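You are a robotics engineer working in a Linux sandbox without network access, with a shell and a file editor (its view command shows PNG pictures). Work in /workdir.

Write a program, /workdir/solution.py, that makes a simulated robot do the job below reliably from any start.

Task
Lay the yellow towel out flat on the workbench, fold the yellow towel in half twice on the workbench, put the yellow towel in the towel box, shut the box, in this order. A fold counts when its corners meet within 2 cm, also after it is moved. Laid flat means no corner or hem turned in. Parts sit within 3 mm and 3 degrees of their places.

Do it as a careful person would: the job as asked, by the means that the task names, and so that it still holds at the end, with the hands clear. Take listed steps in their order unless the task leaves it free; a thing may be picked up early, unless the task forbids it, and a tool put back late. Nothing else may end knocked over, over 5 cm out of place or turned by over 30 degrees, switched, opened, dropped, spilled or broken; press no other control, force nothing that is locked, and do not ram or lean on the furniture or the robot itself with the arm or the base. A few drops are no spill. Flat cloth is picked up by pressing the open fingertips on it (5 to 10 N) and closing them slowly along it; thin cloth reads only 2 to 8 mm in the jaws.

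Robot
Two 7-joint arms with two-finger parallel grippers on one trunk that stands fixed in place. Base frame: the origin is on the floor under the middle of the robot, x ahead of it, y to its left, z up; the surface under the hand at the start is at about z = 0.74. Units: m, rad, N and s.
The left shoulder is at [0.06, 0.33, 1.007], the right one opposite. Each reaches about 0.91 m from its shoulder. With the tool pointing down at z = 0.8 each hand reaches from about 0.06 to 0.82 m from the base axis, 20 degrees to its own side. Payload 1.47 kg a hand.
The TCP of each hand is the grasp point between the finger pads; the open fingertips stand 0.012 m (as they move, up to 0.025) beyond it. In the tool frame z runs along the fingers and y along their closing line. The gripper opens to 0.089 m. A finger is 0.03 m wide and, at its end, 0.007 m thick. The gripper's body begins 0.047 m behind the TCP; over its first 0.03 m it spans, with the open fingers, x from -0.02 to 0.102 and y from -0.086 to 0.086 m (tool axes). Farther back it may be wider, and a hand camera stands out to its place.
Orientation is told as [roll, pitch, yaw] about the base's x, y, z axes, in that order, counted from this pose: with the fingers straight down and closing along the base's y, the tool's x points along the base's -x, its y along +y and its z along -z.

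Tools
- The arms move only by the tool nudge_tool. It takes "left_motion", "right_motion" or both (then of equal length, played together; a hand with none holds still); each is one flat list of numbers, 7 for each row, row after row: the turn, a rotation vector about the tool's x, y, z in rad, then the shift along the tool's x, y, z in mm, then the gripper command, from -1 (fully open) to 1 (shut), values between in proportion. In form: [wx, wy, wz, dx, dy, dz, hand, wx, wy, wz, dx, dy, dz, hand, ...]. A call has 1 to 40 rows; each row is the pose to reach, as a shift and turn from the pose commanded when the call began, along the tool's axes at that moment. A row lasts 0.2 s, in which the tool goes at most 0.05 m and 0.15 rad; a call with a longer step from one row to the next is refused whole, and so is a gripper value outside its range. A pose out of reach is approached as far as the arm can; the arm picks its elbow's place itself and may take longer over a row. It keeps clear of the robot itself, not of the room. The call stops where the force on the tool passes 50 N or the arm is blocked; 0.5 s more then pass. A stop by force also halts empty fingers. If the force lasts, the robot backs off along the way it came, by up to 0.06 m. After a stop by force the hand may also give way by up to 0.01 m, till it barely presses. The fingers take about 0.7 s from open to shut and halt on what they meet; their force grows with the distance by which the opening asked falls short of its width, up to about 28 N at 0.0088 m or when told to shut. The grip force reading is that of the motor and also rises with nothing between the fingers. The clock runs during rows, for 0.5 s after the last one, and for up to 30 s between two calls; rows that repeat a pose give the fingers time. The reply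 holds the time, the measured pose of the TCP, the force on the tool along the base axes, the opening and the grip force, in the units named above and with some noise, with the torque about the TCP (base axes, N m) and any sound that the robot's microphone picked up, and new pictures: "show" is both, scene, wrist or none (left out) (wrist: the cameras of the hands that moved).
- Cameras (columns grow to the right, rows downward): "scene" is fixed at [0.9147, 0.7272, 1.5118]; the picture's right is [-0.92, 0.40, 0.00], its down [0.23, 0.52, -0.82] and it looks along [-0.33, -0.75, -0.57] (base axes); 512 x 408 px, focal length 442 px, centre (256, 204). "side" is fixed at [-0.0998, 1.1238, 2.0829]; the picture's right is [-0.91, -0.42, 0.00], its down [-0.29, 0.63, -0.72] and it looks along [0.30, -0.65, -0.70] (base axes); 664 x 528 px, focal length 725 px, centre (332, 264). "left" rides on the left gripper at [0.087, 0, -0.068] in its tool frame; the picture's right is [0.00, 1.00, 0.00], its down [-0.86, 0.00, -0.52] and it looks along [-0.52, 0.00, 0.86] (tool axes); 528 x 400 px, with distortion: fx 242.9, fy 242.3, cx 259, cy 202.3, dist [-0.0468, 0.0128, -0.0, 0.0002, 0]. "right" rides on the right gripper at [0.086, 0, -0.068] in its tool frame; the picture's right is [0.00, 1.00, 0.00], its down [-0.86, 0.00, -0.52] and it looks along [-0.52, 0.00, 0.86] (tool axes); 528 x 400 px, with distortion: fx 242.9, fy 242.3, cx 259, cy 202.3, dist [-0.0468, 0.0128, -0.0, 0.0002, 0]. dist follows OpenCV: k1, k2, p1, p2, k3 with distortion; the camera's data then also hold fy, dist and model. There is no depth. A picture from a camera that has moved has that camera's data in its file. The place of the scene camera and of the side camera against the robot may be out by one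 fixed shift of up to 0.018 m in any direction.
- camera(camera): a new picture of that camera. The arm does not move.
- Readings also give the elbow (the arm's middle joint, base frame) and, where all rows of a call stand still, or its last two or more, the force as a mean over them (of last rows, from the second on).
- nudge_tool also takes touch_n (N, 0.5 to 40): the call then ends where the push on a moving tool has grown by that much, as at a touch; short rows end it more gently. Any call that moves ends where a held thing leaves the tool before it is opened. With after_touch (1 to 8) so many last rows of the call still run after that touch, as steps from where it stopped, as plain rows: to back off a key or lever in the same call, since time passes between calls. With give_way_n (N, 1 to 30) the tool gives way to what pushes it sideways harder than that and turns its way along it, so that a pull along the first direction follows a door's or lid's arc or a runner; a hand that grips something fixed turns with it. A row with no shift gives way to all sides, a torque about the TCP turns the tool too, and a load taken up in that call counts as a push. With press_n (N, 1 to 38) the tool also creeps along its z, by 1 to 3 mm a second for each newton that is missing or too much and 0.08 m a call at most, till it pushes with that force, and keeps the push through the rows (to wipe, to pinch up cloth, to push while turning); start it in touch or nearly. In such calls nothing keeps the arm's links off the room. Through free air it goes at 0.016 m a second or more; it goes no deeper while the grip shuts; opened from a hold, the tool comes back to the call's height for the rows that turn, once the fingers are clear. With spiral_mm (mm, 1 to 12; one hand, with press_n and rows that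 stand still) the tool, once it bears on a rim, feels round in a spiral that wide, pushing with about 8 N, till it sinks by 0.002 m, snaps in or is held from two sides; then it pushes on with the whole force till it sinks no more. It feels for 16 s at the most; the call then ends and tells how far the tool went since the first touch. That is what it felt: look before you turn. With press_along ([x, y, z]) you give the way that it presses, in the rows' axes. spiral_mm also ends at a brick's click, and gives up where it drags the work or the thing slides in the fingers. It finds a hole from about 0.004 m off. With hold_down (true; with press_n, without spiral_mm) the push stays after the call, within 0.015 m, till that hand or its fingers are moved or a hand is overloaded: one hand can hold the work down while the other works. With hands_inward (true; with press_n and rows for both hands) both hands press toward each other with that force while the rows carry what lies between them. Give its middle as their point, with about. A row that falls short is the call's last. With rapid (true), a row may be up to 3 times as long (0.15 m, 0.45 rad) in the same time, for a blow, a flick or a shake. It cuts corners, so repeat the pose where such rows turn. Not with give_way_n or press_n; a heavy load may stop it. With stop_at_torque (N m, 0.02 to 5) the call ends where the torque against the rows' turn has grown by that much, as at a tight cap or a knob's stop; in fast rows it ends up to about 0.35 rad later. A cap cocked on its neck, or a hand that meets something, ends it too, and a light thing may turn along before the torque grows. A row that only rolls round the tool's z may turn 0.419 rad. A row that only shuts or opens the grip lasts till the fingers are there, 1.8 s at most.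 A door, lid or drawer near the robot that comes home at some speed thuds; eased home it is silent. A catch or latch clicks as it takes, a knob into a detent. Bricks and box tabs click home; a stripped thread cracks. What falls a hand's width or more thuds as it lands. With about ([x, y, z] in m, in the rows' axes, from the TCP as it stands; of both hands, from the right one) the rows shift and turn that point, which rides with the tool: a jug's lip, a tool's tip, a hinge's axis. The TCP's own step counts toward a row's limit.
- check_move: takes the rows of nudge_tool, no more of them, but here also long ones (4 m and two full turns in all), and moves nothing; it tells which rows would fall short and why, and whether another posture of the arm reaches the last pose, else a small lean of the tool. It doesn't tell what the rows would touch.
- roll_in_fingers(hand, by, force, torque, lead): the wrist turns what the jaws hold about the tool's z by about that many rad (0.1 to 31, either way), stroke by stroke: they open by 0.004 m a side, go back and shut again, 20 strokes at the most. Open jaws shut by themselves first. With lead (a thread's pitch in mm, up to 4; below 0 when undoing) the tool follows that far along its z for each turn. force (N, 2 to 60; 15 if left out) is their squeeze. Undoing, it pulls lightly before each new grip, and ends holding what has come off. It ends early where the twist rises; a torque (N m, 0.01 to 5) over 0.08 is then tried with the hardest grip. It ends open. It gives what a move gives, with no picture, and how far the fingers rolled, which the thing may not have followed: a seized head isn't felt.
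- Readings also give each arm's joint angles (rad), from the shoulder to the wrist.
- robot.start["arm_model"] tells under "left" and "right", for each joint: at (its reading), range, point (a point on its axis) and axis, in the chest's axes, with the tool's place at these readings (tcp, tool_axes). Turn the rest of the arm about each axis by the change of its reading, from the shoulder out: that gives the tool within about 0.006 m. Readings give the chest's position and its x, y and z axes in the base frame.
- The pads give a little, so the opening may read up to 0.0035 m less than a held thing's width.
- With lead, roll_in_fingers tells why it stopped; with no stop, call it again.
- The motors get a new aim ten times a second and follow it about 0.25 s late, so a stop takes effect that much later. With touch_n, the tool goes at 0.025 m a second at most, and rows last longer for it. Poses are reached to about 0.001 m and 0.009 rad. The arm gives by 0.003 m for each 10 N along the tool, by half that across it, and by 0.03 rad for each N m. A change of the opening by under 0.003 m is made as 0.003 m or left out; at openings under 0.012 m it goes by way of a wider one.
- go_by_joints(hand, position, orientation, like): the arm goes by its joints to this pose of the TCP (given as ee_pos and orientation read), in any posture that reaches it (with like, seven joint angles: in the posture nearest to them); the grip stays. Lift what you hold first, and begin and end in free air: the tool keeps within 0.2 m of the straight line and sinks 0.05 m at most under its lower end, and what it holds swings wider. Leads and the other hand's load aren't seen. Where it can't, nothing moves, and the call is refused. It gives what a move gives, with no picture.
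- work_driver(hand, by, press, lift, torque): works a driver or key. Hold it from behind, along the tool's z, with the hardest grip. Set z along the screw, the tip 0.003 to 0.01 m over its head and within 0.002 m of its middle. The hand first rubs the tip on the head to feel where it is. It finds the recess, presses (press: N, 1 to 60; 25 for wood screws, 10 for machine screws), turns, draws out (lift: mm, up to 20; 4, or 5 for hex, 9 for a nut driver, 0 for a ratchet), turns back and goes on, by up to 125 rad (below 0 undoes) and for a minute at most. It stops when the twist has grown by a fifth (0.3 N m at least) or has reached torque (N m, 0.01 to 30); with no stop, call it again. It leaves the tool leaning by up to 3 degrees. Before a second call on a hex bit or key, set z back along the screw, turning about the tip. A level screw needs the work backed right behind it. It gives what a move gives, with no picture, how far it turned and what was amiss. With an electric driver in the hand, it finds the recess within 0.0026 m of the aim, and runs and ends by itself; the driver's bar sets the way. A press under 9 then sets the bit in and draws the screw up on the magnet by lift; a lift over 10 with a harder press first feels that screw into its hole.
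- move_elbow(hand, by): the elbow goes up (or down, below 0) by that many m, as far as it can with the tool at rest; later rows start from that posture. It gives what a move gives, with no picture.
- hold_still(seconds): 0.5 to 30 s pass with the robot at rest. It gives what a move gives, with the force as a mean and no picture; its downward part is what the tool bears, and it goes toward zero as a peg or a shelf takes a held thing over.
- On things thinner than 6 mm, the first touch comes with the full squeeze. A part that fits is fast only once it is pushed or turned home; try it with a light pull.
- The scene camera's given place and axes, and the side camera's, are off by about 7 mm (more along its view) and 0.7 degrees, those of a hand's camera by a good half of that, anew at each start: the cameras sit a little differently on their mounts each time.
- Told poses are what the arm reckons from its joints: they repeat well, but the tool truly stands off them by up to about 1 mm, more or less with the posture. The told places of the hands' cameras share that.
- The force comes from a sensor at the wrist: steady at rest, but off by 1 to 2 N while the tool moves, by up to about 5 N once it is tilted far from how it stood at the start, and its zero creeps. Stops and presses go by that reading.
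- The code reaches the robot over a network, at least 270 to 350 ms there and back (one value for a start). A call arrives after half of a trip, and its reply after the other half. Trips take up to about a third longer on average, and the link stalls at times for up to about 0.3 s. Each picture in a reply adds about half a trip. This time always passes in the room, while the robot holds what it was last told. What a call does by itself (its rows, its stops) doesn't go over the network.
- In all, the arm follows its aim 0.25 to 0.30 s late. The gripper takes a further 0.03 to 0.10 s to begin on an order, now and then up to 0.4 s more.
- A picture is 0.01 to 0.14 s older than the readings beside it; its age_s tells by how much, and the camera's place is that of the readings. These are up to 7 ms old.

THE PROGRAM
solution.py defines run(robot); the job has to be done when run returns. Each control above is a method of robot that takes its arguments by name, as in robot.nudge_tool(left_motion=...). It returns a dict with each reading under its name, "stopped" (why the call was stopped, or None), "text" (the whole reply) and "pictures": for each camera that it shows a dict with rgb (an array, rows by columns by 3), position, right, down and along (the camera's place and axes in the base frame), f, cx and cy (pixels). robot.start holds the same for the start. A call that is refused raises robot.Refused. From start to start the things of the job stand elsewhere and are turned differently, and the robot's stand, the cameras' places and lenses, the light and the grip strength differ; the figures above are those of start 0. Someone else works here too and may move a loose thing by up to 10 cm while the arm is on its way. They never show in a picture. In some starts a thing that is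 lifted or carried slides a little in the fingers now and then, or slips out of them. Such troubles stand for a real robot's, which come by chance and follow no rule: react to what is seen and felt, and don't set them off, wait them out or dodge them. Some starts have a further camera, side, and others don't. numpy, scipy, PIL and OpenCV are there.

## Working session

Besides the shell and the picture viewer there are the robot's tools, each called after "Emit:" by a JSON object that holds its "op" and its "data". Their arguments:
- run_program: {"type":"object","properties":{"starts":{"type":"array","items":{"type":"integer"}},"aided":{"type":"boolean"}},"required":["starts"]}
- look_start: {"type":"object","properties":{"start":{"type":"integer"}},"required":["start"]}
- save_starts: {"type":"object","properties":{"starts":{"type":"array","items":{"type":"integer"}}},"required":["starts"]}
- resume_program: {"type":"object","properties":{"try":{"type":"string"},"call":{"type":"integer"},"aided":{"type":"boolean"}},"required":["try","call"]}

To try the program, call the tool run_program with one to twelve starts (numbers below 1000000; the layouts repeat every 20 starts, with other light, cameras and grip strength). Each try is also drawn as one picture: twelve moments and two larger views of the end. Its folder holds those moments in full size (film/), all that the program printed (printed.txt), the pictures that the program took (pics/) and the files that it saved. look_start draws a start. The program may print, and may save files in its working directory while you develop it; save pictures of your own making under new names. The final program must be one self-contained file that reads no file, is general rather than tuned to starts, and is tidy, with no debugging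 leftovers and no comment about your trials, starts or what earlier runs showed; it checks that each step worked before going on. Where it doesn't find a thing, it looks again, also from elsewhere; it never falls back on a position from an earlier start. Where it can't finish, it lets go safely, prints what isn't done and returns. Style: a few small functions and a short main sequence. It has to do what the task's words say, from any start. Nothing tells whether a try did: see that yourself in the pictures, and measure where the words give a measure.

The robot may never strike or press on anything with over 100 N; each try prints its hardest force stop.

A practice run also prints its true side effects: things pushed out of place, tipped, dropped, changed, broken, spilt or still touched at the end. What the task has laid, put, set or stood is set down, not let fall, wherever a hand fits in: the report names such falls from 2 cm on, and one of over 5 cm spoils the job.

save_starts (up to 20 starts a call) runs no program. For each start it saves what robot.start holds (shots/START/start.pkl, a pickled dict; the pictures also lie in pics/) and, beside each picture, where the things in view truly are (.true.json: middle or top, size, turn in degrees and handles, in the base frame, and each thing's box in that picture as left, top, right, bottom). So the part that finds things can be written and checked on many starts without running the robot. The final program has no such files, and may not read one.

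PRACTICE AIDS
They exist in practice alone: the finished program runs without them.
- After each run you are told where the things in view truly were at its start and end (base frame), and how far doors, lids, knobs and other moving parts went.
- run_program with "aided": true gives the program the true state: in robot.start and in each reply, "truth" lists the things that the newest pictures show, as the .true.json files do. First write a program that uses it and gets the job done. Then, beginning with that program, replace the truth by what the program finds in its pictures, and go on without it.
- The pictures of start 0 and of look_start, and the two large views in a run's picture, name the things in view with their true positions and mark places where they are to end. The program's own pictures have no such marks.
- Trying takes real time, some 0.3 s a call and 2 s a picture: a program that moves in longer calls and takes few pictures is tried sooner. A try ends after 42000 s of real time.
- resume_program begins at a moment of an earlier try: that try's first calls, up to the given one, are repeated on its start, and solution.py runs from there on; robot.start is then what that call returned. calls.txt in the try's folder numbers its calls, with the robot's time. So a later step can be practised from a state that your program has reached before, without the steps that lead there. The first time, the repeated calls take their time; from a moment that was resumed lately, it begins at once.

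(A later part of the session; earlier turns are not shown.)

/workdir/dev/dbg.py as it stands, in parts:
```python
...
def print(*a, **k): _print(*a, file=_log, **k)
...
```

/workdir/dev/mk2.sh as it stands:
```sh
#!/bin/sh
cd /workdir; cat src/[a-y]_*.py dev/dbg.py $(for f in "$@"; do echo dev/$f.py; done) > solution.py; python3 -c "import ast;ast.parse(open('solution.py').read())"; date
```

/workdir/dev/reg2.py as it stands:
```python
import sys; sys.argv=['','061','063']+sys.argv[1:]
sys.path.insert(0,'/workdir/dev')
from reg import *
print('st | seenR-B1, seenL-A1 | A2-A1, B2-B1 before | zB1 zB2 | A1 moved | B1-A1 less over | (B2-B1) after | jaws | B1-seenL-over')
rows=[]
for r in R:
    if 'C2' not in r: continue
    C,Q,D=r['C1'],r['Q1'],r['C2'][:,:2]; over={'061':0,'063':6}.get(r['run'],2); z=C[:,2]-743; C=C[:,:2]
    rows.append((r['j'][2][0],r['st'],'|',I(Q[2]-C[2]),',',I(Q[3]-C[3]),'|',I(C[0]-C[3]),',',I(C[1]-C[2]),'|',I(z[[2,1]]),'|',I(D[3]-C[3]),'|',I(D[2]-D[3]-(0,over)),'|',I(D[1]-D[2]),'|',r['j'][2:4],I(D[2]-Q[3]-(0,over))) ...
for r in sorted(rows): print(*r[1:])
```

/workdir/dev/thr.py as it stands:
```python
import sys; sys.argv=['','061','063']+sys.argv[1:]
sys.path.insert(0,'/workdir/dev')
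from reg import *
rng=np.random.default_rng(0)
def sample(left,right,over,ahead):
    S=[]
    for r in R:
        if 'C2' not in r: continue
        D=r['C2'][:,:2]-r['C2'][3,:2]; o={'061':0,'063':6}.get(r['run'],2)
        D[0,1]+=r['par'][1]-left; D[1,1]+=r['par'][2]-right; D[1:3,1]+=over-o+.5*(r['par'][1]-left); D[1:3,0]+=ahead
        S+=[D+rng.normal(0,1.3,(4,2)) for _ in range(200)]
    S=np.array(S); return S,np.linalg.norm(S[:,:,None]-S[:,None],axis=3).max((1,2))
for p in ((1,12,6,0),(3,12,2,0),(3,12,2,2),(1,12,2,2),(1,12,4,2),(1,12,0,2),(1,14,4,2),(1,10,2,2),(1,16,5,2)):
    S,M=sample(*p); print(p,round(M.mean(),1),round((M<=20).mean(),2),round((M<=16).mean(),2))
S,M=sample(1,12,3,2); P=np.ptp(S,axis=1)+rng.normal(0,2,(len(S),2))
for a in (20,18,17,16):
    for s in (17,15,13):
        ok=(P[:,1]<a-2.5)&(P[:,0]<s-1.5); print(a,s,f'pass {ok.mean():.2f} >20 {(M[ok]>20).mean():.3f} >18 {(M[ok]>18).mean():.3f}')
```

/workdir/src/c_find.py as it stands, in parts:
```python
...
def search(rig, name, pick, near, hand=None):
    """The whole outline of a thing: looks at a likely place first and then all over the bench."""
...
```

Emit:
{"op": "resume_program", "data": {"try": "063_start73", "call": 74, "aided": true}}

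```text
start 73: the program ran to its end; ended at 429 s after 106 calls; force stops 0; side effects: none; picture: runs/064_start73/film.png
truly, at the start (base frame, m): yellow towel middle [0.692, 0.226, 0.762], its own corners [[0.713, 0.169, 0.76], [0.803, 0.28, 0.796], [0.606, 0.324, 0.776], [0.585, 0.146, 0.747]], 33% lying open; workbench top [0.597, -0.195, 0.74], turned -90.0 degrees; towel box top [0.417, -0.535, 0.745], turned -90.0 degrees; towel box lid middle [0.346, 0.171, 0.757], turned 175.0 degrees
truly, at the end (base frame, m): yellow towel middle [0.417, -0.531, 0.758], its own corners [[0.509, -0.607, 0.761], [0.504, -0.607, 0.766], [0.505, -0.605, 0.748], [0.509, -0.601, 0.753]], 27% lying open; workbench top [0.597, -0.195, 0.74], turned -90.0 degrees; towel box top [0.417, -0.535, 0.745], turned -90.0 degrees; towel box lid middle [0.347, 0.205, 0.757], turned -178.0 degrees; towel box middle [0.417, -0.535, 0.767], turned -90.0 degrees
```

```bash
cd /workdir; grep "^@\|!!" runs/064_start73/log.txt | cut -c1-200; dev/mk2.sh m12
```

```text
@cycle [38,1,12,35]
@flat shear [-10,-4] z [18,8,3,0] yaw 2.1 open 1.0 top 15
@flat shear [-4,-3] z [14,7,3,0] yaw 2.0 open 1.0 top 11
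@  jaws [4,6]
@  jaws end [4,6]
@fold1  A2 [1,0,6] B2-B1 [3,14,4] zA1 0 top 15 t=272
@  size [404,156] fill 0.892
@  probe bench 6.8 reach [39,36]
@  probe bench 6.9 reach [16,13]
@  probe bench 6.6 reach [7,21]
@  meet True
@  jaws [9]
@  jaws end [8]
@fold2  A2 [1,0,6] B2 [8,1,15] B1 [7,-9,19] MAX 11 zA1 0 top 31 t=324
@  size [204,154] fill 0.897
@  probe bench 14.0 reach [35,35,35,25]
@  probe bench 12.8 reach [13,13,13,3]
@  probe bench 12.1 reach [7,8,15,13]
@  meet False
@fold2  A2 [1,-1,6] B2 [8,1,14] B1 [7,-7,19] MAX 10 zA1 0 top 28 t=361
@  size [204,154] fill 0.902
@  jaws [15]
@  jaws end [13]
@box    A2 [-3,4,5] B2 [2,4,13] B1 [0,-1,18] MAX 6 zA1 5 top 36 t=396
@  probe box 13.5 reach [32,36,36,31]
@  probe box 13.8 reach [10,14,14,9]
@  probe box 12.5 reach [14,11,16,14]
@  meet True
@ True
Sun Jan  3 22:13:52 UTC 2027
```

Emit:
{"op": "run_program", "data": {"starts": [61,63,65,71,72,75,77,78,80,82,89,94], "aided": true}}

```text
start 61: the program ran to its end; ended at 1305 s after 521 calls; force stops 0; side effects: none; picture: runs/065_start61/film.png
truly, at the start (base frame, m): yellow towel middle [0.69, 0.242, 0.762], its own corners [[0.717, 0.187, 0.76], [0.795, 0.307, 0.796], [0.594, 0.331, 0.776], [0.592, 0.151, 0.747]], 33% lying open; workbench top [0.597, -0.195, 0.74], turned -90.0 degrees; towel box top [0.417, -0.535, 0.745], turned -90.0 degrees; towel box lid middle [0.366, 0.204, 0.757], turned 8.0 degrees
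truly, at the end (base frame, m): yellow towel middle [0.422, -0.53, 0.758], its own corners [[0.507, -0.605, 0.769], [0.518, -0.6, 0.76], [0.506, -0.605, 0.754], [0.504, -0.611, 0.748]], 27% lying open; workbench top [0.597, -0.195, 0.74], turned -90.0 degrees; towel box top [0.417, -0.535, 0.745], turned -90.0 degrees; towel box lid middle [0.417, -0.536, 0.805], turned 90.0 degrees; towel box middle [0.417, -0.535, 0.767], turned -90.0 degrees

start 63: the program ran to its end; ended at 1027 s after 388 calls; force stops 1, the hardest at 50 N; side effects: none; picture: runs/065_start63/film.png
truly, at the start (base frame, m): yellow towel middle [0.666, 0.242, 0.762], its own corners [[0.704, 0.194, 0.76], [0.755, 0.328, 0.796], [0.554, 0.309, 0.776], [0.589, 0.133, 0.747]], 32% lying open; workbench top [0.647, -0.195, 0.74], turned -90.0 degrees; towel box top [0.467, -0.535, 0.745], turned -90.0 degrees; towel box lid middle [0.397, 0.168, 0.757], turned 10.0 degrees; drip tray middle [0.667, 0.238, 0.754], turned -78.0 degrees; towel box middle [0.467, -0.535, 0.767], turned -90.0 degrees
truly, at the end (base frame, m): yellow towel middle [0.455, -0.51, 0.767], its own corners [[0.535, -0.596, 0.748], [0.453, -0.385, 0.743], [0.557, -0.607, 0.755], [0.556, -0.6, 0.75]], 28% lying open; workbench top [0.647, -0.195, 0.74], turned -90.0 degrees; towel box top [0.467, -0.535, 0.745], turned -90.0 degrees; towel box lid middle [0.41, 0.184, 0.757], turned -4.0 degrees; towel box middle [0.467, -0.535, 0.767], turned -90.0 degrees

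start 65: the program ran to its end; ended at 1361 s after 542 calls; force stops 0; side effects: none; picture: runs/065_start65/film.png
truly, at the start (base frame, m): yellow towel middle [0.726, 0.276, 0.762], its own corners [[0.768, 0.231, 0.76], [0.808, 0.369, 0.796], [0.609, 0.333, 0.776], [0.658, 0.161, 0.747]], 32% lying open; workbench top [0.647, -0.095, 0.74], turned -90.0 degrees; towel box top [0.467, -0.435, 0.745], turned -90.0 degrees; towel box lid middle [0.413, 0.275, 0.757], turned 170.0 degrees; towel box middle [0.467, -0.435, 0.767], turned -90.0 degrees
truly, at the end (base frame, m): yellow towel middle [0.467, -0.432, 0.758], its own corners [[0.562, -0.505, 0.762], [0.562, -0.494, 0.767], [0.552, -0.506, 0.748], [0.563, -0.502, 0.749]], 27% lying open; workbench top [0.647, -0.095, 0.74], turned -90.0 degrees; towel box top [0.467, -0.435, 0.745], turned -90.0 degrees; towel box lid middle [0.469, -0.436, 0.805], turned -90.0 degrees; towel box middle [0.467, -0.435, 0.767], turned -90.0 degrees

start 71: the program ran to its end; ended at 1183 s after 460 calls; force stops 0; side effects: none; picture: runs/065_start71/film.png
truly, at the start (base frame, m): yellow towel middle [0.607, 0.361, 0.762], its own corners [[0.636, 0.308, 0.76], [0.709, 0.431, 0.796], [0.507, 0.446, 0.776], [0.513, 0.267, 0.747]], 32% lying open; workbench top [0.597, -0.095, 0.74], turned -90.0 degrees; towel box top [0.417, -0.435, 0.745], turned -90.0 degrees; towel box lid middle [0.339, 0.215, 0.757], turned 167.0 degrees; towel box middle [0.417, -0.435, 0.767], turned -90.0 degrees; drip tray middle [0.607, 0.358, 0.754], turned -88.0 degrees
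truly, at the end (base frame, m): yellow towel middle [0.448, -0.066, 0.743], its own corners [[0.579, -0.275, 0.746], [0.303, -0.258, 0.745], [0.319, 0.133, 0.749], [0.584, 0.118, 0.762]], 100% lying open; workbench top [0.597, -0.095, 0.74], turned -90.0 degrees; towel box top [0.417, -0.435, 0.745], turned -90.0 degrees; towel box lid middle [0.339, 0.305, 0.757], turned -180.0 degrees; towel box middle [0.417, -0.435, 0.767], turned -90.0 degrees; drip tray middle [0.607, 0.358, 0.754], turned -88.0 degrees

start 72: the program ran to its end; ended at 1157 s after 474 calls; force stops 0; side effects: none; picture: runs/065_start72/film.png
truly, at the start (base frame, m): yellow towel middle [0.738, 0.248, 0.762], its own corners [[0.79, 0.215, 0.76], [0.793, 0.359, 0.796], [0.61, 0.272, 0.776], [0.703, 0.119, 0.747]], 33% lying open; workbench top [0.697, -0.145, 0.74], turned -90.0 degrees; towel box top [0.517, -0.485, 0.745], turned -90.0 degrees; towel box lid middle [0.471, 0.197, 0.757], turned -8.0 degrees; drip tray middle [0.74, 0.245, 0.754], turned -59.0 degrees
truly, at the end (base frame, m): yellow towel middle [0.52, -0.475, 0.759], its own corners [[0.607, -0.555, 0.767], [0.617, -0.543, 0.755], [0.599, -0.546, 0.753], [0.607, -0.543, 0.748]], 27% lying open; workbench top [0.697, -0.145, 0.74], turned -90.0 degrees; towel box lid middle [0.517, -0.485, 0.805], turned 90.0 degrees; towel box middle [0.517, -0.485, 0.767], turned -90.0 degrees

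start 75: the program ran to its end; ended at 1185 s after 483 calls; force stops 0; side effects: none; picture: runs/065_start75/film.png
truly, at the start (base frame, m): yellow towel middle [0.669, 0.32, 0.762], its own corners [[0.697, 0.266, 0.76], [0.773, 0.388, 0.796], [0.572, 0.408, 0.776], [0.573, 0.228, 0.747]], 32% lying open; workbench top [0.697, -0.145, 0.74], turned -90.0 degrees; towel box top [0.517, -0.485, 0.745], turned -90.0 degrees; towel box lid middle [0.423, 0.242, 0.757], turned -7.0 degrees; drip tray middle [0.669, 0.317, 0.754], turned -89.0 degrees; towel box middle [0.517, -0.485, 0.767], turned -90.0 degrees
truly, at the end (base frame, m): yellow towel middle [0.522, -0.476, 0.758], its own corners [[0.623, -0.547, 0.76], [0.607, -0.544, 0.767], [0.607, -0.548, 0.749], [0.616, -0.543, 0.751]], 27% lying open; workbench top [0.697, -0.145, 0.74], turned -90.0 degrees; towel box top [0.517, -0.485, 0.745], turned -90.0 degrees; towel box lid middle [0.506, -0.12, 0.757], turned 49.0 degrees; towel box middle [0.517, -0.485, 0.767], turned -90.0 degrees

start 77: the program ran to its end; ended at 1032 s after 399 calls; force stops 0; side effects: none; picture: runs/065_start77/film.png
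truly, at the start (base frame, m): yellow towel middle [0.717, 0.131, 0.762], its own corners [[0.72, 0.07, 0.76], [0.839, 0.151, 0.796], [0.663, 0.25, 0.776], [0.591, 0.086, 0.747]], 33% lying open; workbench top [0.647, -0.295, 0.74], turned -90.0 degrees; towel box top [0.467, -0.635, 0.745], turned -90.0 degrees; towel box lid middle [0.422, 0.105, 0.757], turned -2.0 degrees
truly, at the end (base frame, m): yellow towel middle [0.47, -0.637, 0.757], its own corners [[0.565, -0.703, 0.77], [0.568, -0.699, 0.759], [0.569, -0.696, 0.754], [0.57, -0.697, 0.748]], 26% lying open; workbench top [0.647, -0.295, 0.74], turned -90.0 degrees; towel box top [0.468, -0.635, 0.745], turned -90.0 degrees; towel box lid middle [0.469, -0.636, 0.805], turned 90.0 degrees; towel box middle [0.468, -0.635, 0.767], turned -90.0 degrees

start 78: the program ran to its end; ended at 1161 s after 426 calls; force stops 0; side effects: none; picture: runs/065_start78/film.png
truly, at the start (base frame, m): yellow towel middle [0.695, 0.134, 0.762], its own corners [[0.699, 0.074, 0.76], [0.817, 0.156, 0.796], [0.639, 0.253, 0.776], [0.57, 0.087, 0.747]], 32% lying open; workbench top [0.647, -0.245, 0.74], turned -90.0 degrees; towel box top [0.467, -0.585, 0.745], turned -90.0 degrees; towel box lid middle [0.415, 0.118, 0.757], turned 3.0 degrees; drip tray middle [0.694, 0.131, 0.754], turned -112.0 degrees
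truly, at the end (base frame, m): yellow towel middle [0.451, -0.212, 0.743], its own corners [[0.31, -0.01, 0.743], [0.582, -0.011, 0.743], [0.585, -0.409, 0.743], [0.313, -0.397, 0.757]], 100% lying open; workbench top [0.647, -0.245, 0.74], turned -90.0 degrees; towel box top [0.467, -0.585, 0.745], turned -90.0 degrees; towel box lid middle [0.416, 0.157, 0.757], turned -1.0 degrees; towel box middle [0.467, -0.585, 0.767], turned -90.0 degrees

start 80: the program ran to its end; ended at 1341 s after 520 calls; force stops 0; side effects: none; picture: runs/065_start80/film.png
truly, at the start (base frame, m): yellow towel middle [0.739, 0.195, 0.762], its own corners [[0.768, 0.141, 0.76], [0.842, 0.264, 0.796], [0.641, 0.281, 0.776], [0.644, 0.102, 0.747]], 32% lying open; workbench top [0.647, -0.245, 0.74], turned -90.0 degrees; towel box top [0.467, -0.585, 0.745], turned -90.0 degrees; towel box lid middle [0.425, 0.177, 0.757], turned -1.0 degrees; drip tray middle [0.74, 0.192, 0.754], turned -89.0 degrees
truly, at the end (base frame, m): yellow towel middle [0.474, -0.578, 0.759], its own corners [[0.539, -0.658, 0.748], [0.559, -0.651, 0.748], [0.565, -0.654, 0.752], [0.567, -0.65, 0.763]], 26% lying open; workbench top [0.647, -0.245, 0.74], turned -90.0 degrees; towel box top [0.469, -0.585, 0.745], turned -90.0 degrees; towel box lid middle [0.47, -0.585, 0.805], turned 90.0 degrees; towel box middle [0.469, -0.585, 0.767], turned -90.0 degrees

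start 82: the program ran to its end; ended at 1163 s after 453 calls; force stops 0; side effects: none; picture: runs/065_start82/film.png
truly, at the start (base frame, m): yellow towel middle [0.661, 0.245, 0.762], its own corners [[0.702, 0.2, 0.76], [0.741, 0.339, 0.796], [0.543, 0.301, 0.776], [0.594, 0.129, 0.747]], 32% lying open; workbench top [0.597, -0.195, 0.74], turned -90.0 degrees; towel box top [0.417, -0.535, 0.745], turned -90.0 degrees; towel box lid middle [0.359, 0.148, 0.757], turned -172.0 degrees; towel box middle [0.417, -0.535, 0.767], turned -90.0 degrees; drip tray middle [0.662, 0.242, 0.754], turned -73.0 degrees
truly, at the end (base frame, m): yellow towel middle [0.392, -0.151, 0.747], its own corners [[0.463, -0.018, 0.75], [0.396, 0.075, 0.743], [0.547, -0.286, 0.743], [0.3, -0.354, 0.764]], 66% lying open; workbench top [0.597, -0.195, 0.74], turned -90.0 degrees; towel box top [0.43, -0.546, 0.745], turned -89.0 degrees; towel box lid middle [0.359, 0.206, 0.757], turned 180.0 degrees; towel box middle [0.43, -0.546, 0.767], turned -89.0 degrees

start 89: the program ran to its end; ended at 1061 s after 424 calls; force stops 0; side effects: none; picture: runs/065_start89/film.png
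truly, at the start (base frame, m): yellow towel middle [0.571, 0.186, 0.762], its own corners [[0.602, 0.134, 0.76], [0.67, 0.261, 0.796], [0.468, 0.267, 0.776], [0.481, 0.088, 0.747]], 33% lying open; workbench top [0.597, -0.195, 0.74], turned -90.0 degrees; towel box top [0.417, -0.535, 0.745], turned -90.0 degrees; towel box lid middle [0.344, 0.198, 0.757], turned 0.0 degrees; drip tray middle [0.571, 0.183, 0.754], turned -86.0 degrees; towel box middle [0.417, -0.535, 0.767], turned -90.0 degrees
truly, at the end (base frame, m): yellow towel middle [0.411, -0.529, 0.757], its own corners [[0.478, -0.589, 0.748], [0.51, -0.591, 0.748], [0.516, -0.6, 0.752], [0.507, -0.601, 0.764]], 29% lying open; workbench top [0.597, -0.195, 0.74], turned -90.0 degrees; towel box top [0.417, -0.535, 0.745], turned -90.0 degrees; towel box lid middle [0.416, -0.535, 0.805], turned 90.0 degrees; towel box middle [0.417, -0.535, 0.767], turned -90.0 degrees

start 94: the program ran to its end; ended at 1233 s after 494 calls; force stops 0; side effects: none; picture: runs/065_start94/film.png
truly, at the start (base frame, m): yellow towel middle [0.602, 0.137, 0.762], its own corners [[0.633, 0.084, 0.76], [0.702, 0.21, 0.796], [0.5, 0.218, 0.776], [0.511, 0.039, 0.747]], 32% lying open; workbench top [0.647, -0.245, 0.74], turned -90.0 degrees; towel box top [0.467, -0.585, 0.745], turned -90.0 degrees; towel box lid middle [0.377, 0.119, 0.757], turned -2.0 degrees; drip tray middle [0.603, 0.133, 0.754], turned -86.0 degrees
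truly, at the end (base frame, m): yellow towel middle [0.469, -0.571, 0.757], its own corners [[0.552, -0.644, 0.753], [0.554, -0.641, 0.748], [0.554, -0.653, 0.766], [0.566, -0.645, 0.754]], 28% lying open; workbench top [0.647, -0.245, 0.74], turned -90.0 degrees; towel box lid middle [0.466, -0.581, 0.805], turned 90.0 degrees; towel box middle [0.466, -0.581, 0.767], turned -90.0 degrees
```

```bash
cd /workdir; python3 dev/harvest.py 065; python3 dev/cyc.py 065 | sed 's/ 38,1,12,35//' | cut -c1-300
```

```text
31
61 n4 sh-10,-2 j6,7>6,7 F1 0,3|5,7 p7.4(29) p6.7(6) p7.4(15) OK j9>8 F2 1,3|1,6|-9,-4 14 p14.9(28) p13.8(6) p13.5(3) OK ~11 j16>13 BOX -6,10|-3,12|-16,6 17 p14.1(26) p12.6(4) p13.2(0) OK END 15 
61 n4 sh-2,8 j8,5>7,5 F1 3,0|6,11 p7.0(31) p7.0(8) p7.4(11) OK j8>8 F2 4,1|8,12|7,-8 20 p14.5(15) p10.1(-7) p12.5(5) NO ~17 j18>13 BOX 4,-2|8,7|9,-10 17 p14.1(18) p11.2(-4) p12.3(6) NO END 15 
61 n11s sh2,11 j8,5>6,4 F1 -2,-5|3,20 p7.5(34) p6.9(11) p7.6(2) OK j10>8 F2 -1,-5|-4,1|-2,-13 14 p14.3(22) p11.6(0) p13.3(10) NO ~12 j16>14 BOX -7,2|-13,14|-8,1 19 p15.2(24) p13.7(2) p13.3(4) OK END 18 !?the fingers missed the knob !s SHUT {centre:0.417,-0.536,0.805,yaw:90.0,tilt:0}0.417,-0.535,0.76
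63 HTSSSHS?stopped in row 7 (right hand): the fTSSSnSsHSnSSSSSS?the towel does not come to lie flat
63 n5 sh0,10 j6,6>6,6 F1 -6,-2|7,11 p7.3(32) p7.2(9) p6.9(10) OK j9>9 F2 -6,-1|1,15|2,10 17 p14.5(22) p11.4(0) p12.3(3) NO ~19 j13>9 BOX 211,82|-7,-1 ? END ? 
65 n5 sh0,13 j6,6>5,6 F1 0,-2|6,10 p7.2(32) p6.9(9) p6.7(12) OK j13>11 F2 1,-2|-6,11|-7,-9 20 p13.9(18) p9.4(-4) p13.2(5) NO ~20 j17>13 BOX 0,-3|-3,11|-3,-8 19 p13.7(18) p9.4(-4) p13.1(12) NO END 18 
65 n4 sh-2,12 j7,7>5,6 F1 -7,-3|4,13 p7.3(33) p6.8(10) p6.5(8) OK j12>9 F2 -7,-3|-3,3|-3,-13 16 p13.6(24) p11.3(2) p13.2(7) NO ~14 j18>15 BOX -2,-2|3,1|8,-13 15 p14.6(24) p12.2(2) p12.3(3) NO END 14 
65 n11ss sh-19,-5 j7,5>7,5 F1 0,3|6,10 p7.3(29) p7.2(6) p7.4(11) OK j9>8 F2 0,4|2,2|-9,0 11 p14.5(30) p13.5(8) p13.1(3) OK ~9 j16>13 BOX -4,11|-2,11|-13,9 16 p14.7(25) p13.3(3) p13.6(2) OK END 16 BOX -4,11|-2,10|-12,10 16 SHUT {centre:0.469,-0.436,0.805,yaw:-90.0,tilt:0}0.467,-0.435,0.767t1360.6 
71 n8s sh2,11 j8,5>5,5 F1 -6,-5|1,8 p6.9(39) p7.3(16) p7.1(13) OK j11>9 F2 -6,-4|-4,8|-1,-11 19 p13.7(23) p12.4(1) p12.8(7) OK ~18 j17>13 BOX -9,-1|-5,11|2,-4 17 p14.2(24) p11.9(2) p12.3(4) NO END 17 
71 n4 sh-12,-7 j5,5>5,5 F1 1,3|9,7 p6.8(31) p7.0(8) p6.9(14) OK j8>8 F2 0,4|0,13|-7,-6 20 p13.4(22) p10.0(0) p13.0(7) NO ~17 j16>12 BOX -3,9|-5,13|-13,-3 18 p14.0(24) p10.9(2) p13.0(3) NO END 17 
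71 HTsTnHTSSSSSS
72 n3 sh-6,7 j6,5>6,5 F1 1,-3|2,4 p7.6(36) p7.9(13) p8.0(19) OK j12>9 F2 2,-2|-5,8|-2,-9 17 p14.1(22) p13.2(0) p13.7(8) OK ~15 j16>13 BOX 0,-1|-5,14|0,-2 17 p14.8(22) p13.5(0) p13.7(11) OK END 17 
72 n4 sh-11,-2 j5,5>5,5 F1 -1,-2|2,20 p7.4(38) p7.6(15) p7.7(0) OK j8>8 F2 2,-2|12,1|8,1 12 p15.1(35) p13.9(13) p13.3(3) OK ~12 j13>11 BOX 180,107|-5,5 ? END ? 
72 n6 sh0,6 j4,3>4,3 F1 1,-1|2,11 p7.2(38) p7.9(15) p7.5(12) OK j9>9 F2 2,1|2,13|8,6 13 p14.9(27) p13.0(5) p12.7(4) OK ~13 j16>13 BOX 3,-9|-1,8|10,-3 17 p15.7(22) p13.3(0) p12.9(4) NO END 18 BOX 3,-8|0,10|12,0 18 !s !s SHUT {centre:0.517,-0.485,0.805,yaw:90.0,tilt:0}0.517,-0.485,0.767t1156.6 
75 n4 sh0,10 j4,4>4,4 F1 -3,-1|2,13 p7.9(37) p7.9(14) p7.7(8) OK j13>12 F2 -3,0|-4,9|-6,3 10 p15.3(31) p14.5(9) p14.1(8) OK ~10 j17>14 BOX -6,-2|-8,11|-1,5 14 p14.8(25) p13.6(3) p13.2(7) OK END 13 
75 n4 sh-10,-3 j6,6>6,5 F1 -1,-2|6,16 p7.1(33) p7.1(10) p7.3(4) OK j9>8 F2 -1,0|6,-2|-2,-9 11 p14.8(30) p14.2(8) p13.7(5) OK ~9 j18>14 BOX -4,9|0,5|-7,1 10 p15.1(30) p14.0(8) p14.1(5) OK END 10 
75 n4s sh-26,-6 j8,5>5,5 F1 -4,5|7,5 p7.9(32) p7.1(9) p7.5(14) OK j8>8 F2 -5,6|1,13|-5,-3 17 p14.8(22) p13.4(0) p13.7(7) OK ~16 j17>12 BOX -4,8|-1,15|-6,-2 18 p14.4(20) p10.0(-2) p13.1(7) NO END 16 BOX -5,9|-1,16|-4,0 16 !s !s !s 
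77 n12s sh-13,-3 j6,6>6,6 F1 -2,0|8,20 p8.0(31) p7.4(8) p7.9(-2) OK j9>9 F2 -2,1|5,0|-3,10 13 p14.5(27) p13.7(5) p13.8(6) OK ~13 j16>12 BOX -4,3|2,-3|-6,8 14 p15.1(24) p13.2(2) p13.3(7) OK END 13 
77 n4 sh2,10 j7,11>6,12 F1 -1,-6|3,12 p7.6(33) p7.3(10) p7.6(9) OK j9>7 F2 0,-4|5,-4|5,-16 17 p14.9(23) p14.2(1) p13.4(6) OK ~13 j14>12 BOX -1,-1|2,-1|5,-6 8 p15.9(32) p14.6(10) p13.9(7) OK END 8 SHUT {centre:0.469,-0.636,0.805,yaw:90.0,tilt:0}0.468,-0.635,0.767t1031.6 
78 n4 sh-7,-3 j5,5>5,5 F1 2,0|1,13 p7.3(38) p7.2(15) p7.1(8) OK j8>7 F2 2,1|6,6|4,0 8 p14.0(32) p13.4(10) p12.6(8) OK ~10 j14>10 BOX -8,24|-5,31|-6,30 31 p13.6(7) p10.5(-15) p11.2(5) NO END 33 
78 n11 sh-1,10 j7,6>4,6 F1 -16,-5|5,10 !W 
78 HTSSSSSnHTSS
80 n4 sh-8,2 j6,5>5,5 F1 0,5|11,9 p8.7(24) p7.6(1) p8.0(10) OK j8>7 F2 -1,5|3,9|-7,-2 15 p15.4(27) p14.2(5) p14.2(3) OK ~13 j12>11 BOX 1,37|4,40|0,28 40 p15.1(-5) p10.6(-27) p12.9(10) NO END 41 
80 n5 sh-2,7 j6,11>3,5 F1 -6,-7|-3,11 p8.8(28) p8.5(5) p8.6(9) OK j12>9 F2 -7,-5|-5,13|-3,7 18 p15.7(18) p12.5(-4) p14.1(5) NO ~18 j12>10 BOX 9,46|11,62|13,63 64 p12.3(-34) p10.4(-56) p10.8(0) NO END 65 
80 n4 sh1,13 j6,6>6,5 F1 23,-16|7,14 !W 
80 n5 sh-10,-1 j8,6>8,5 F1 -1,1|6,17 p8.8(28) p8.3(5) p8.3(2) OK j8>7 F2 1,1|6,5|0,9 9 p15.5(28) p13.6(6) p14.8(6) OK ~11 j15>11 BOX -7,18|-5,24|-8,26 27 p15.4(9) p12.6(-13) p14.3(7) NO END 29 SHUT {centre:0.47,-0.585,0.805,yaw:90.0,tilt:0}0.469,-0.585,0.767t1339.8 
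82 ?the fingers missed the knob
82 n6 sh-18,-5 j5,5>5,4 F1 3,-3|3,12 p7.3(36) p6.9(13) p7.2(7) OK j8>8 F2 3,-3|13,13|9,7 19 p14.3(22) p11.6(0) p12.8(1) NO ~18 j16>10 BOX 152,82|0,6 ? END ? 
82 n3 sh-9,2 j5,6>5,6 F1 22,-34|43,32 !m 
82 n5 sh-3,14 j5,5>5,4 F1 -1,-4|-10,3 p7.2(25) p6.9(2) p7.2(18) OK j10>9 F2 1,-4|-13,16|1,-8 28 p14.1(14) p6.8(-8) p11.7(0) NO ~29 j14>8 BOX -4,-2|-17,27|-2,8 32 p14.1(8) p6.2(-14) p9.6(-1) NO END 32 
82 HTSSSSS
89 n6s sh1,9 j6,6>6,5 F1 3,2|2,9 p7.2(37) p7.5(14) p7.4(9) OK j9>9 F2 4,3|9,17|8,5 19 p14.1(22) p11.1(0) p11.8(3) NO ~20 j12>10 BOX 4,16|7,27|3,21 28 p14.5(12) p11.3(-10) p12.5(7) NO END 28 
89 n12s sh-11,3 j5,6>5,4 F1 0,0|4,13 p7.4(34) p7.5(11) p6.9(7) OK j11>9 F2 0,0|6,11|4,0 13 p14.2(29) p12.4(7) p12.9(6) OK ~13 j12>10 BOX 2,31|10,37|10,28 38 p13.0(1) p10.7(-21) p11.6(2) NO END 40 SHUT {centre:0.416,-0.535,0.805,yaw:90.0,tilt:0}0.417,-0.535,0.767t1060.1 
94 n5 sh-7,4 j6,7>6,7 F1 0,2|0,11 p6.8(37) p6.4(14) p6.2(12) OK j9>8 F2 0,2|7,13|7,-7 20 p13.1(19) p8.8(-3) p11.0(8) NO ~19 j13>10 BOX 216,97|-6,23 ? END ? 
94 n7 sh4,11 j4,5>4,5 F1 -1,-8|0,9 p6.5(36) p6.1(13) p6.2(14) OK j9>9 F2 -3,-6|0,16|9,2 22 p13.7(19) p10.0(-3) p11.5(3) NO ~23 j10>9 BOX -3,5|-7,28|7,20 29 p14.0(10) p8.2(-12) p11.0(2) NO END 30 
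94 n4 sh0,6 j7,5>7,5 F1 -2,0|0,13 p6.7(35) p6.7(12) p6.3(11) OK j10>10 F2 0,0|0,18|6,6 18 p13.6(20) p10.5(-2) p11.3(11) NO ~19 j17>13 BOX 2,-3|0,11|9,-3 17 p13.4(23) p10.2(1) p11.1(8) NO END 14 SHUT {centre:0.466,-0.581,0.805,yaw:90.0,tilt:0}0.466,-0.581,0.767t1232.4 
```

```bash
cd /workdir && grep -B7 -A3 "stopped in row 7" runs/065_start63/log.txt | head -12 | cut -c1-330; echo; for s in 75 72; do sed -n '/== shut_box/,$p' runs/065_start$s/log.txt | grep -v "^    box\|@box\|swing\|swung\|RECOVER" | cut -c1-175 | head -32; echo; done
```

```text
[carried] t=254.8 wall=533 elb=-0.58 | r [0.607,0.014,1.24] w=0.0099 j=[0.2,0.5,0.7,0.9,-0.4,1.4,-0.9]
[carried] t=259.6 wall=558 elb=-0.58 | r [0.339,-0.293,0.792] w=0.0099 j=[-0.2,-0.3,0.4,2.9,0.3,0.5,-1.6]
[towel] t=266.4 wall=580 elb=-0.58
    seen a=0.303 size=[0.3228 0.1507] mid=[ 0.372  -0.2378] clear=1.00 (0.489,-0.125)f0.7c1@1 (0.393,-0.138)f2.1c0@88 (0.279,-0.225)f3.4c2@132 (0.252,-0.348)f2.4c2@128 (0.360,-0.365)f2.9c2@53 (0.514,-0.176)f2.2c1@58
    true [[0.45,-0.205,0.743],[0.489,-0.124,0.743],[0.376,-0.315,0.779],[0.419,-0.256,0.754]] top 0.809 open 0.27 [90, 77, 225, 61, 137, 150]
== spread (0.49,-0.12)f0.7 c1@1 (0.25,-0.35)f2.4 c2@128 len 0.326
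    press [-2,0] [np.float64(5.7), np.float64(6.7)]
   !! 280.7 stops so far: 1, the hardest at 50 N | stopped in row 7 (right hand): the force on the tool passed its limit at 50 N (the readings are from after the stop); the commanded pose is now the measured one
[after] t=280.7 wall=613 elb=-0.58 | l [0.483,-0.148,0.772] w=0.0056 j=[0.7,0.8,0.2,1.5,-0.2,0.9,0.7] | r [0.272,-0.341,0.765] w=0.0 j=[-0.3,-0.4,0.4,3.1,0.4,0.4,0.9]
[RECOVER] t=280.7 wall=613 elb=-0.58 | l [0.483,-0.148,0.772] w=0.0056 j=[0.7,0.8,0.2,1.5,-0.2,0.9,0.7] | r [0.272,-0.341,0.765] w=0.0 j=[-0.3,-0.4,0.4,3.1,0.4,0.4,0.9]
Trying again: stopped in row 7 (right hand): the force on the tool passed its limit at 50 N (the readings are from after the stop); the commanded pose is now the measured one
   !! 282.1 stops so far: 1, the hardest at 50 N

== shut_box
== shift_lid
    lid [ 0.4186  0.2542 -1.5708] true {'centre': [0.423, 0.256, 0.757], 'yaw': 0.0, 'tilt': 0}
[carried] t=1108.8 wall=2027 elb=-0.56 | l [0.487,-0.056,0.817] w=0.0296 j=[0.2,0.6,0.6,1.8,-0.4,0.9,1.0]
    lid [ 0.4864 -0.0554  1.5692] true {'centre': [0.491, -0.053, 0.757], 'yaw': 0.0, 'tilt': 0}
    lid [ 0.4894 -0.0528 -1.5708] true {'centre': [0.491, -0.053, 0.757], 'yaw': 0.0, 'tilt': 0}
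    in hand [ 0.4915 -0.0523 -1.5704  0.7511 -0.0019 -0.0011] tcp [ 0.4891 -0.0526  0.7778] F [-0.4 -0.3  0.5] {'centre': [0.491, -0.053, 0.757], 'yaw': 0.0, 'tilt': 0}
   !! 1136.0 stopped in row 5 (right hand): the held thing left the tool; the commanded pose is now the measured one
[after] t=1136.0 wall=2047 elb=-0.56 | l [0.382,0.62,1.023] w=0.0887 j=[-0.6,-0.2,-0.2,2.0,-0.0,1.2,-0.7] | r [0.494,-0.074,0.818] w=0.0 j=[1.1,0.4,-0.6,2.1,0.3,0.8,0.0]
Trying again: stopped in row 5 (right hand): the held thing left the tool; the commanded pose is now the measured one
== free_box
== shut_box
    lid [ 0.4891 -0.0508  1.5692] true {'centre': [0.491, -0.052, 0.757], 'yaw': 0.0, 'tilt': 0}
    in hand [ 0.4914 -0.0507  1.5686  0.7511 -0.0023 -0.0017] tcp [ 0.4876 -0.0512  0.7778] F [ 0.2 -0.8  0.1] {'centre': [0.491, -0.051, 0.757], 'yaw': 0.0, 'tilt': 0}
   !! 1156.6 stopped in row 12 (right hand): the held thing left the tool; the commanded pose is now the measured one
[after] t=1156.6 wall=2061 elb=-0.56 | l [0.382,0.62,1.023] w=0.0887 j=[-0.6,-0.2,-0.2,2.0,-0.0,1.2,-0.7] | r [0.507,-0.136,0.819] w=0.0 j=[0.9,0.3,-0.5,2.2,0.2,0.7,-0.8]
Trying again: stopped in row 12 (right hand): the held thing left the tool; the commanded pose is now the measured one
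== free_box
== shut_box
    lid [ 0.5027 -0.1172 -0.7708] true {'centre': [0.505, -0.117, 0.757], 'yaw': 46.0, 'tilt': 0}
    in hand [ 0.5038 -0.1156 -0.7607  0.7515  0.     -0.0025] tcp [ 0.5025 -0.1177  0.7781] F [-0.1 -0.4  0.2] {'centre': [0.504, -0.116, 0.757], 'yaw': 46.0, 'tilt': 0}
   !! 1179.4 stopped in row 5 (right hand): the held thing left the tool; the commanded pose is now the measured one
[after] t=1179.4 wall=2077 elb=-0.56 | l [0.382,0.62,1.023] w=0.0887 j=[-0.6,-0.2,-0.2,2.0,-0.0,1.2,-0.7] | r [0.509,-0.144,0.818] w=0.0 j=[0.7,0.3,-0.4,2.2,0.2,0.7,-0.9]
Trying again: stopped in row 5 (right hand): the held thing left the tool; the commanded pose is now the measured one

== shut_box
== shift_lid
    lid [0.4674 0.2449 1.5492] true {'centre': [0.471, 0.248, 0.757], 'yaw': -1.0, 'tilt': 0}
[carried] t=1070.9 wall=2087 elb=-0.45 | l [0.486,-0.055,0.818] w=0.0295 j=[0.4,0.6,0.4,1.8,-0.3,0.9,0.9]
    lid [ 0.4863 -0.0566  1.5692] true {'centre': [0.491, -0.055, 0.757], 'yaw': 0.0, 'tilt': 0}
    lid [ 0.4887 -0.0541 -1.5708] true {'centre': [0.491, -0.055, 0.757], 'yaw': 0.0, 'tilt': 0}
    in hand [ 0.4903 -0.0542 -1.5624  0.7502 -0.0001 -0.0008] tcp [ 0.489  -0.0544  0.7776] F [-2.1 -0.1  2.3] {'centre': [0.491, -0.055, 0.757], 'yaw': 0.0, 'tilt': 0}
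   !! 1098.9 stopped in row 5 (right hand): the held thing left the tool; the commanded pose is now the measured one
[after] t=1098.9 wall=2107 elb=-0.45 | l [0.379,0.62,1.019] w=0.0887 j=[-0.3,-0.2,-0.4,2.1,-0.1,1.2,-0.7] | r [0.493,-0.073,0.818] w=0.0 j=[1.0,0.4,-0.5,2.1,0.2,0.7,0.1]
Trying again: stopped in row 5 (right hand): the held thing left the tool; the commanded pose is now the measured one
== free_box
== shut_box
    lid [ 0.4903 -0.0547 -1.5708] true {'centre': [0.493, -0.056, 0.757], 'yaw': 0.0, 'tilt': 0}
    in hand [ 0.4917 -0.0546 -1.5638  0.7501 -0.0001 -0.001 ] tcp [ 0.49   -0.055   0.7781] F [-1.3  0.   0.8] {'centre': [0.493, -0.056, 0.757], 'yaw': 0.0, 'tilt': 0}
   !! 1118.0 stopped in row 5 (right hand): the held thing left the tool; the commanded pose is now the measured one
[after] t=1118.0 wall=2121 elb=-0.45 | l [0.379,0.62,1.019] w=0.0887 j=[-0.3,-0.2,-0.4,2.1,-0.1,1.2,-0.7] | r [0.494,-0.073,0.818] w=0.0 j=[1.0,0.4,-0.5,2.1,0.2,0.7,0.1]
Trying again: stopped in row 5 (right hand): the held thing left the tool; the commanded pose is now the measured one
== free_box
== shut_box
    lid [ 0.491  -0.0544 -1.5508] true {'centre': [0.493, -0.056, 0.757], 'yaw': 0.0, 'tilt': 0}
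    in hand [ 0.4923 -0.0538 -1.5613  0.7502 -0.0001 -0.0009] tcp [ 0.4902 -0.0541  0.7781] F [-0.8 -0.5  1.1] {'centre': [0.493, -0.055, 0.757], 'yaw': 0.0, 'tilt': 0}
[carried] t=1140.2 wall=2138 elb=-0.45 | r [0.516,-0.244,0.858] w=0.0295 j=[0.5,0.1,-0.3,2.2,0.1,0.8,-1.4]
[carried] t=1142.9 wall=2140 elb=-0.45 | r [0.518,-0.466,0.858] w=0.0295 j=[0.3,0.2,-0.6,2.2,0.1,0.8,-2.0]
    in hand [ 0.5172 -0.4634 -0.0161  0.8302 -0.0025  0.0029] tcp [ 0.5177 -0.4658  0.8584] F [-0.7  0.  -0.9] {'centre': [0.517, -0.463, 0.837], 'yaw': 89.0, 'tilt': 0}
[carried] t=1144.7 wall=2142 elb=-0.45 | r [0.517,-0.467,0.858] w=0.0295 j=[0.3,0.2,-0.6,2.2,0.1,0.8,-2.0]
    in hand [ 0.5167 -0.4653  0.0009  0.8298  0.0053  0.0016] tcp [ 0.5172 -0.4673  0.8577] F [-0.7 -0.2 -0.9] {'centre': [0.517, -0.465, 0.837], 'yaw': 90.0, 'tilt': 0}
[carried] t=1146.8 wall=2144 elb=-0.45 | r [0.517,-0.488,0.838] w=0.0295 j=[0.2,0.3,-0.6,2.2,0.2,0.8,-2.1]
    press [0] [np.float64(0.2)]
    in hand [ 0.5173 -0.485   0.0002  0.7981 -0.0003  0.0005] tcp [ 0.5174 -0.4872  0.8258] F [-1.1 -0.5  0.2] {'centre': [0.517, -0.485, 0.805], 'yaw': 90.0, 'tilt': 0}
@shut {'centre': [0.517, -0.485, 0.805], 'yaw': 90.0, 'tilt': 0} [0.517, -0.485, 0.767] t 1156.6
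```

```bash
cd /workdir && grep -B1 -A1 "left the tool; " runs/0[2-6]*/log.txt | grep -v "Trying\|RECOVER\|^--" | python3 -c "
import sys,re
L=sys.stdin.read().split('\n')
for i,l in enumerate(L):
    if '!!' in l and 'left the tool' in l:
        prev=L[i-1].split('txt-')[-1]
        print(l.split('/')[1], re.search(r'!! (\S+)',l)[1], re.search(r'row \d+ \(\w+',l)[0], '|', prev[:14], '|', *re.findall(r'([lr] \[\S+) w=0.0 ',L[i+1]))
" | awk '/in hand|lid/'; grep -c "== shift_lid" runs/06*/log.txt | awk -F: '{s+=$2} END {print "left carries",s}'; grep -c "== shut_box" runs/06*/log.txt | awk -F: '{s+=$2} END {print "right",s}'; grep -l "left the tool" runs/0[4-6]*/log.txt | cut -d/ -f2 | tr '\n' ' '; grep -n "^    box" runs/065_start82/log.txt | cut -c1-100 | awk 'NR<12'; grep -n "@cycle\|== stow\|Trying" runs/065_start82/log.txt | head -12
```

```text
025_start1 249.7 row 5 (right |     in hand [  | r [0.372,0.135,0.819]
025_start1 276.5 row 12 (right |     in hand [  | r [0.404,-0.12,0.818]
025_start1 311.9 row 5 (right |     in hand [  | r [0.404,-0.124,0.818]
025_start13 42.2 row 4 (left |     lid [0.342 | l [0.343,0.207,0.818]
061_start53 42.7 row 4 (left |     lid [0.347 | l [0.347,0.204,0.817]
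063_start74 818.7 row 15 (right |     in hand [  | r [0.465,-0.261,0.819]
065_start61 1267.2 row 5 (right |     in hand [  | r [0.359,0.053,0.818]
065_start72 1098.9 row 5 (right |     in hand [  | r [0.493,-0.073,0.818]
065_start72 1118.0 row 5 (right |     in hand [  | r [0.494,-0.073,0.818]
065_start75 1136.0 row 5 (right |     in hand [  | r [0.494,-0.074,0.818]
065_start75 1156.6 row 12 (right |     in hand [  | r [0.507,-0.136,0.819]
065_start75 1179.4 row 5 (right |     in hand [  | r [0.509,-0.144,0.818]
left carries 32
right 24
040_start0 040_start1 040_start18 040_start4 040_start6 045_start17 050_start26 050_start27 050_start29 050_start34 050_start36 050_start39 061_start52 061_start53 061_start55 063_start62 063_start74 065_start61 065_start63 065_start71 065_start72 065_start75 065_start77 065_start89 1:    box [ 0.4127 -0.5367 -0.0049] true {'centre': [0.417, -0.535, 0.767], 'yaw': -90.0, 'tilt': 0}
111:    box [ 0.4161 -0.5358 -0.0071] true {'centre': [0.417, -0.535, 0.767], 'yaw': -90.0, 'tilt': 
127:    box [ 0.4287 -0.5463  0.0099] true {'centre': [0.43, -0.546, 0.767], 'yaw': -89.0, 'tilt': 0
282:    box [ 0.429  -0.5466  0.0097] true {'centre': [0.43, -0.546, 0.767], 'yaw': -89.0, 'tilt': 0
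296:    box [ 0.4291 -0.5467  0.0101] true {'centre': [0.43, -0.546, 0.767], 'yaw': -89.0, 'tilt': 0
4:@cycle [38,1,12,35]
8:Trying again: the fingers missed the knob
9:@cycle [38,1,12,35]
29:Trying again: the fingers found no cloth
36:Trying again: the fingers found no cloth
117:== stow
129:== stowed False
132:@cycle [38,1,12,35]
183:Trying again: the layers of the fold do not meet
184:@cycle [38,1,12,35]
288:== stow
305:== stowed True
```

```bash
cd /workdir && for s in 63 71 78; do grep "seen a=0.9\|seen a=1\|@cycle\|== trail" runs/065_start$s/log.txt | sed -E 's/mid=.*clear=\S+//; s/\([-0-9.,]+\)//g; s/== trail.*/T/; s/    seen //' | tr '\n' '|' | sed 's/|a=/\n a=/g; s/|@cycle/\n@/g'; echo; done
```

```text
@cycle [38,1,12,35]|T|T|T|T|T
 a=0.978 size=[0.4131 0.2855]  f1.0c3@0 f1.4c2@2 f1.1c1@8 f1.1c0@2
 a=0.986 size=[0.4096 0.2896]  f0.7c2@1 f0.6c3@7 f0.6c0@7 f0.7c1@1
 a=0.994 size=[0.4107 0.2915]  f0.9c2@1 f0.5c3@7 f0.9c0@5 f0.7c1@3
 a=0.996 size=[0.4131 0.2915]  f0.9c2@1 f0.4c3@8 f0.7c0@6 f0.7c1@1
@ [38,1,12,35]
 a=0.996 size=[0.4131 0.2915]  f0.9c2@1 f0.5c3@8 f0.7c0@6 f0.7c1@1|T|T
 a=0.985 size=[0.4123 0.2832]  f1.2c0@1 f1.1c1@1 f1.1c2@4 f1.0c3@6
 a=0.990 size=[0.4069 0.2932]  f0.6c1@0 f1.7c0@1 f0.7c3@7 f1.0c2@2
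 a=0.991 size=[0.4068 0.2928]  f0.6c1@1 f1.5c0@2 f0.7c3@5 f1.0c2@3|
@cycle [38,1,12,35]|T|T|T|T|T
 a=0.918 size=[0.4006 0.2994]  f1.0c2@0 f0.8c3@3 f1.3c0@24 f0.6c1@6
 a=0.984 size=[0.4097 0.2831]  f0.8c3@1 f0.8c2@10 f1.3c1@5 f1.2c0@1
 a=0.983 size=[0.4094 0.2831]  f0.8c3@1 f1.0c2@7 f1.3c1@2 f1.3c0@1
@ [38,1,12,35]|T|T
 a=0.989 size=[0.4087 0.2912]  f1.0c2@2 f0.6c3@12 f0.7c0@3 f0.6c1@4
 a=0.989 size=[0.4098 0.2908]  f0.9c2@1 f0.5c3@10 f0.8c0@3 f0.6c1@5
@ [38,1,12,35]|T|T|T|T|T|
@cycle [38,1,12,35]|T|T
 a=0.991 size=[0.4101 0.2835]  f0.7c3@0 f1.4c2@7 f0.7c1@2 f1.0c0@2
 a=0.992 size=[0.409  0.2941]  f1.2c2@1 f0.6c3@12 f0.8c0@2 f0.6c1@1
 a=0.992 size=[0.4098 0.2936]  f1.2c2@1 f0.6c3@8 f1.0c0@1 f0.5c1@1
@ [38,1,12,35]|T|T|T|T|T
 a=0.951 size=[0.4123 0.2883]  f1.0c2@1 f4.5c3@120 f2.3c3@70 f0.9c0@2 f0.8c1@3
 a=0.984 size=[0.4119 0.2825]  f0.6c3@0 f1.2c2@5 f0.9c1@1 f1.1c0@1
 a=0.986 size=[0.4122 0.2831]  f0.7c3@0 f0.9c2@6 f1.1c1@2 f1.0c0@1
@ [38,1,12,35]|T|T|T|T|
```

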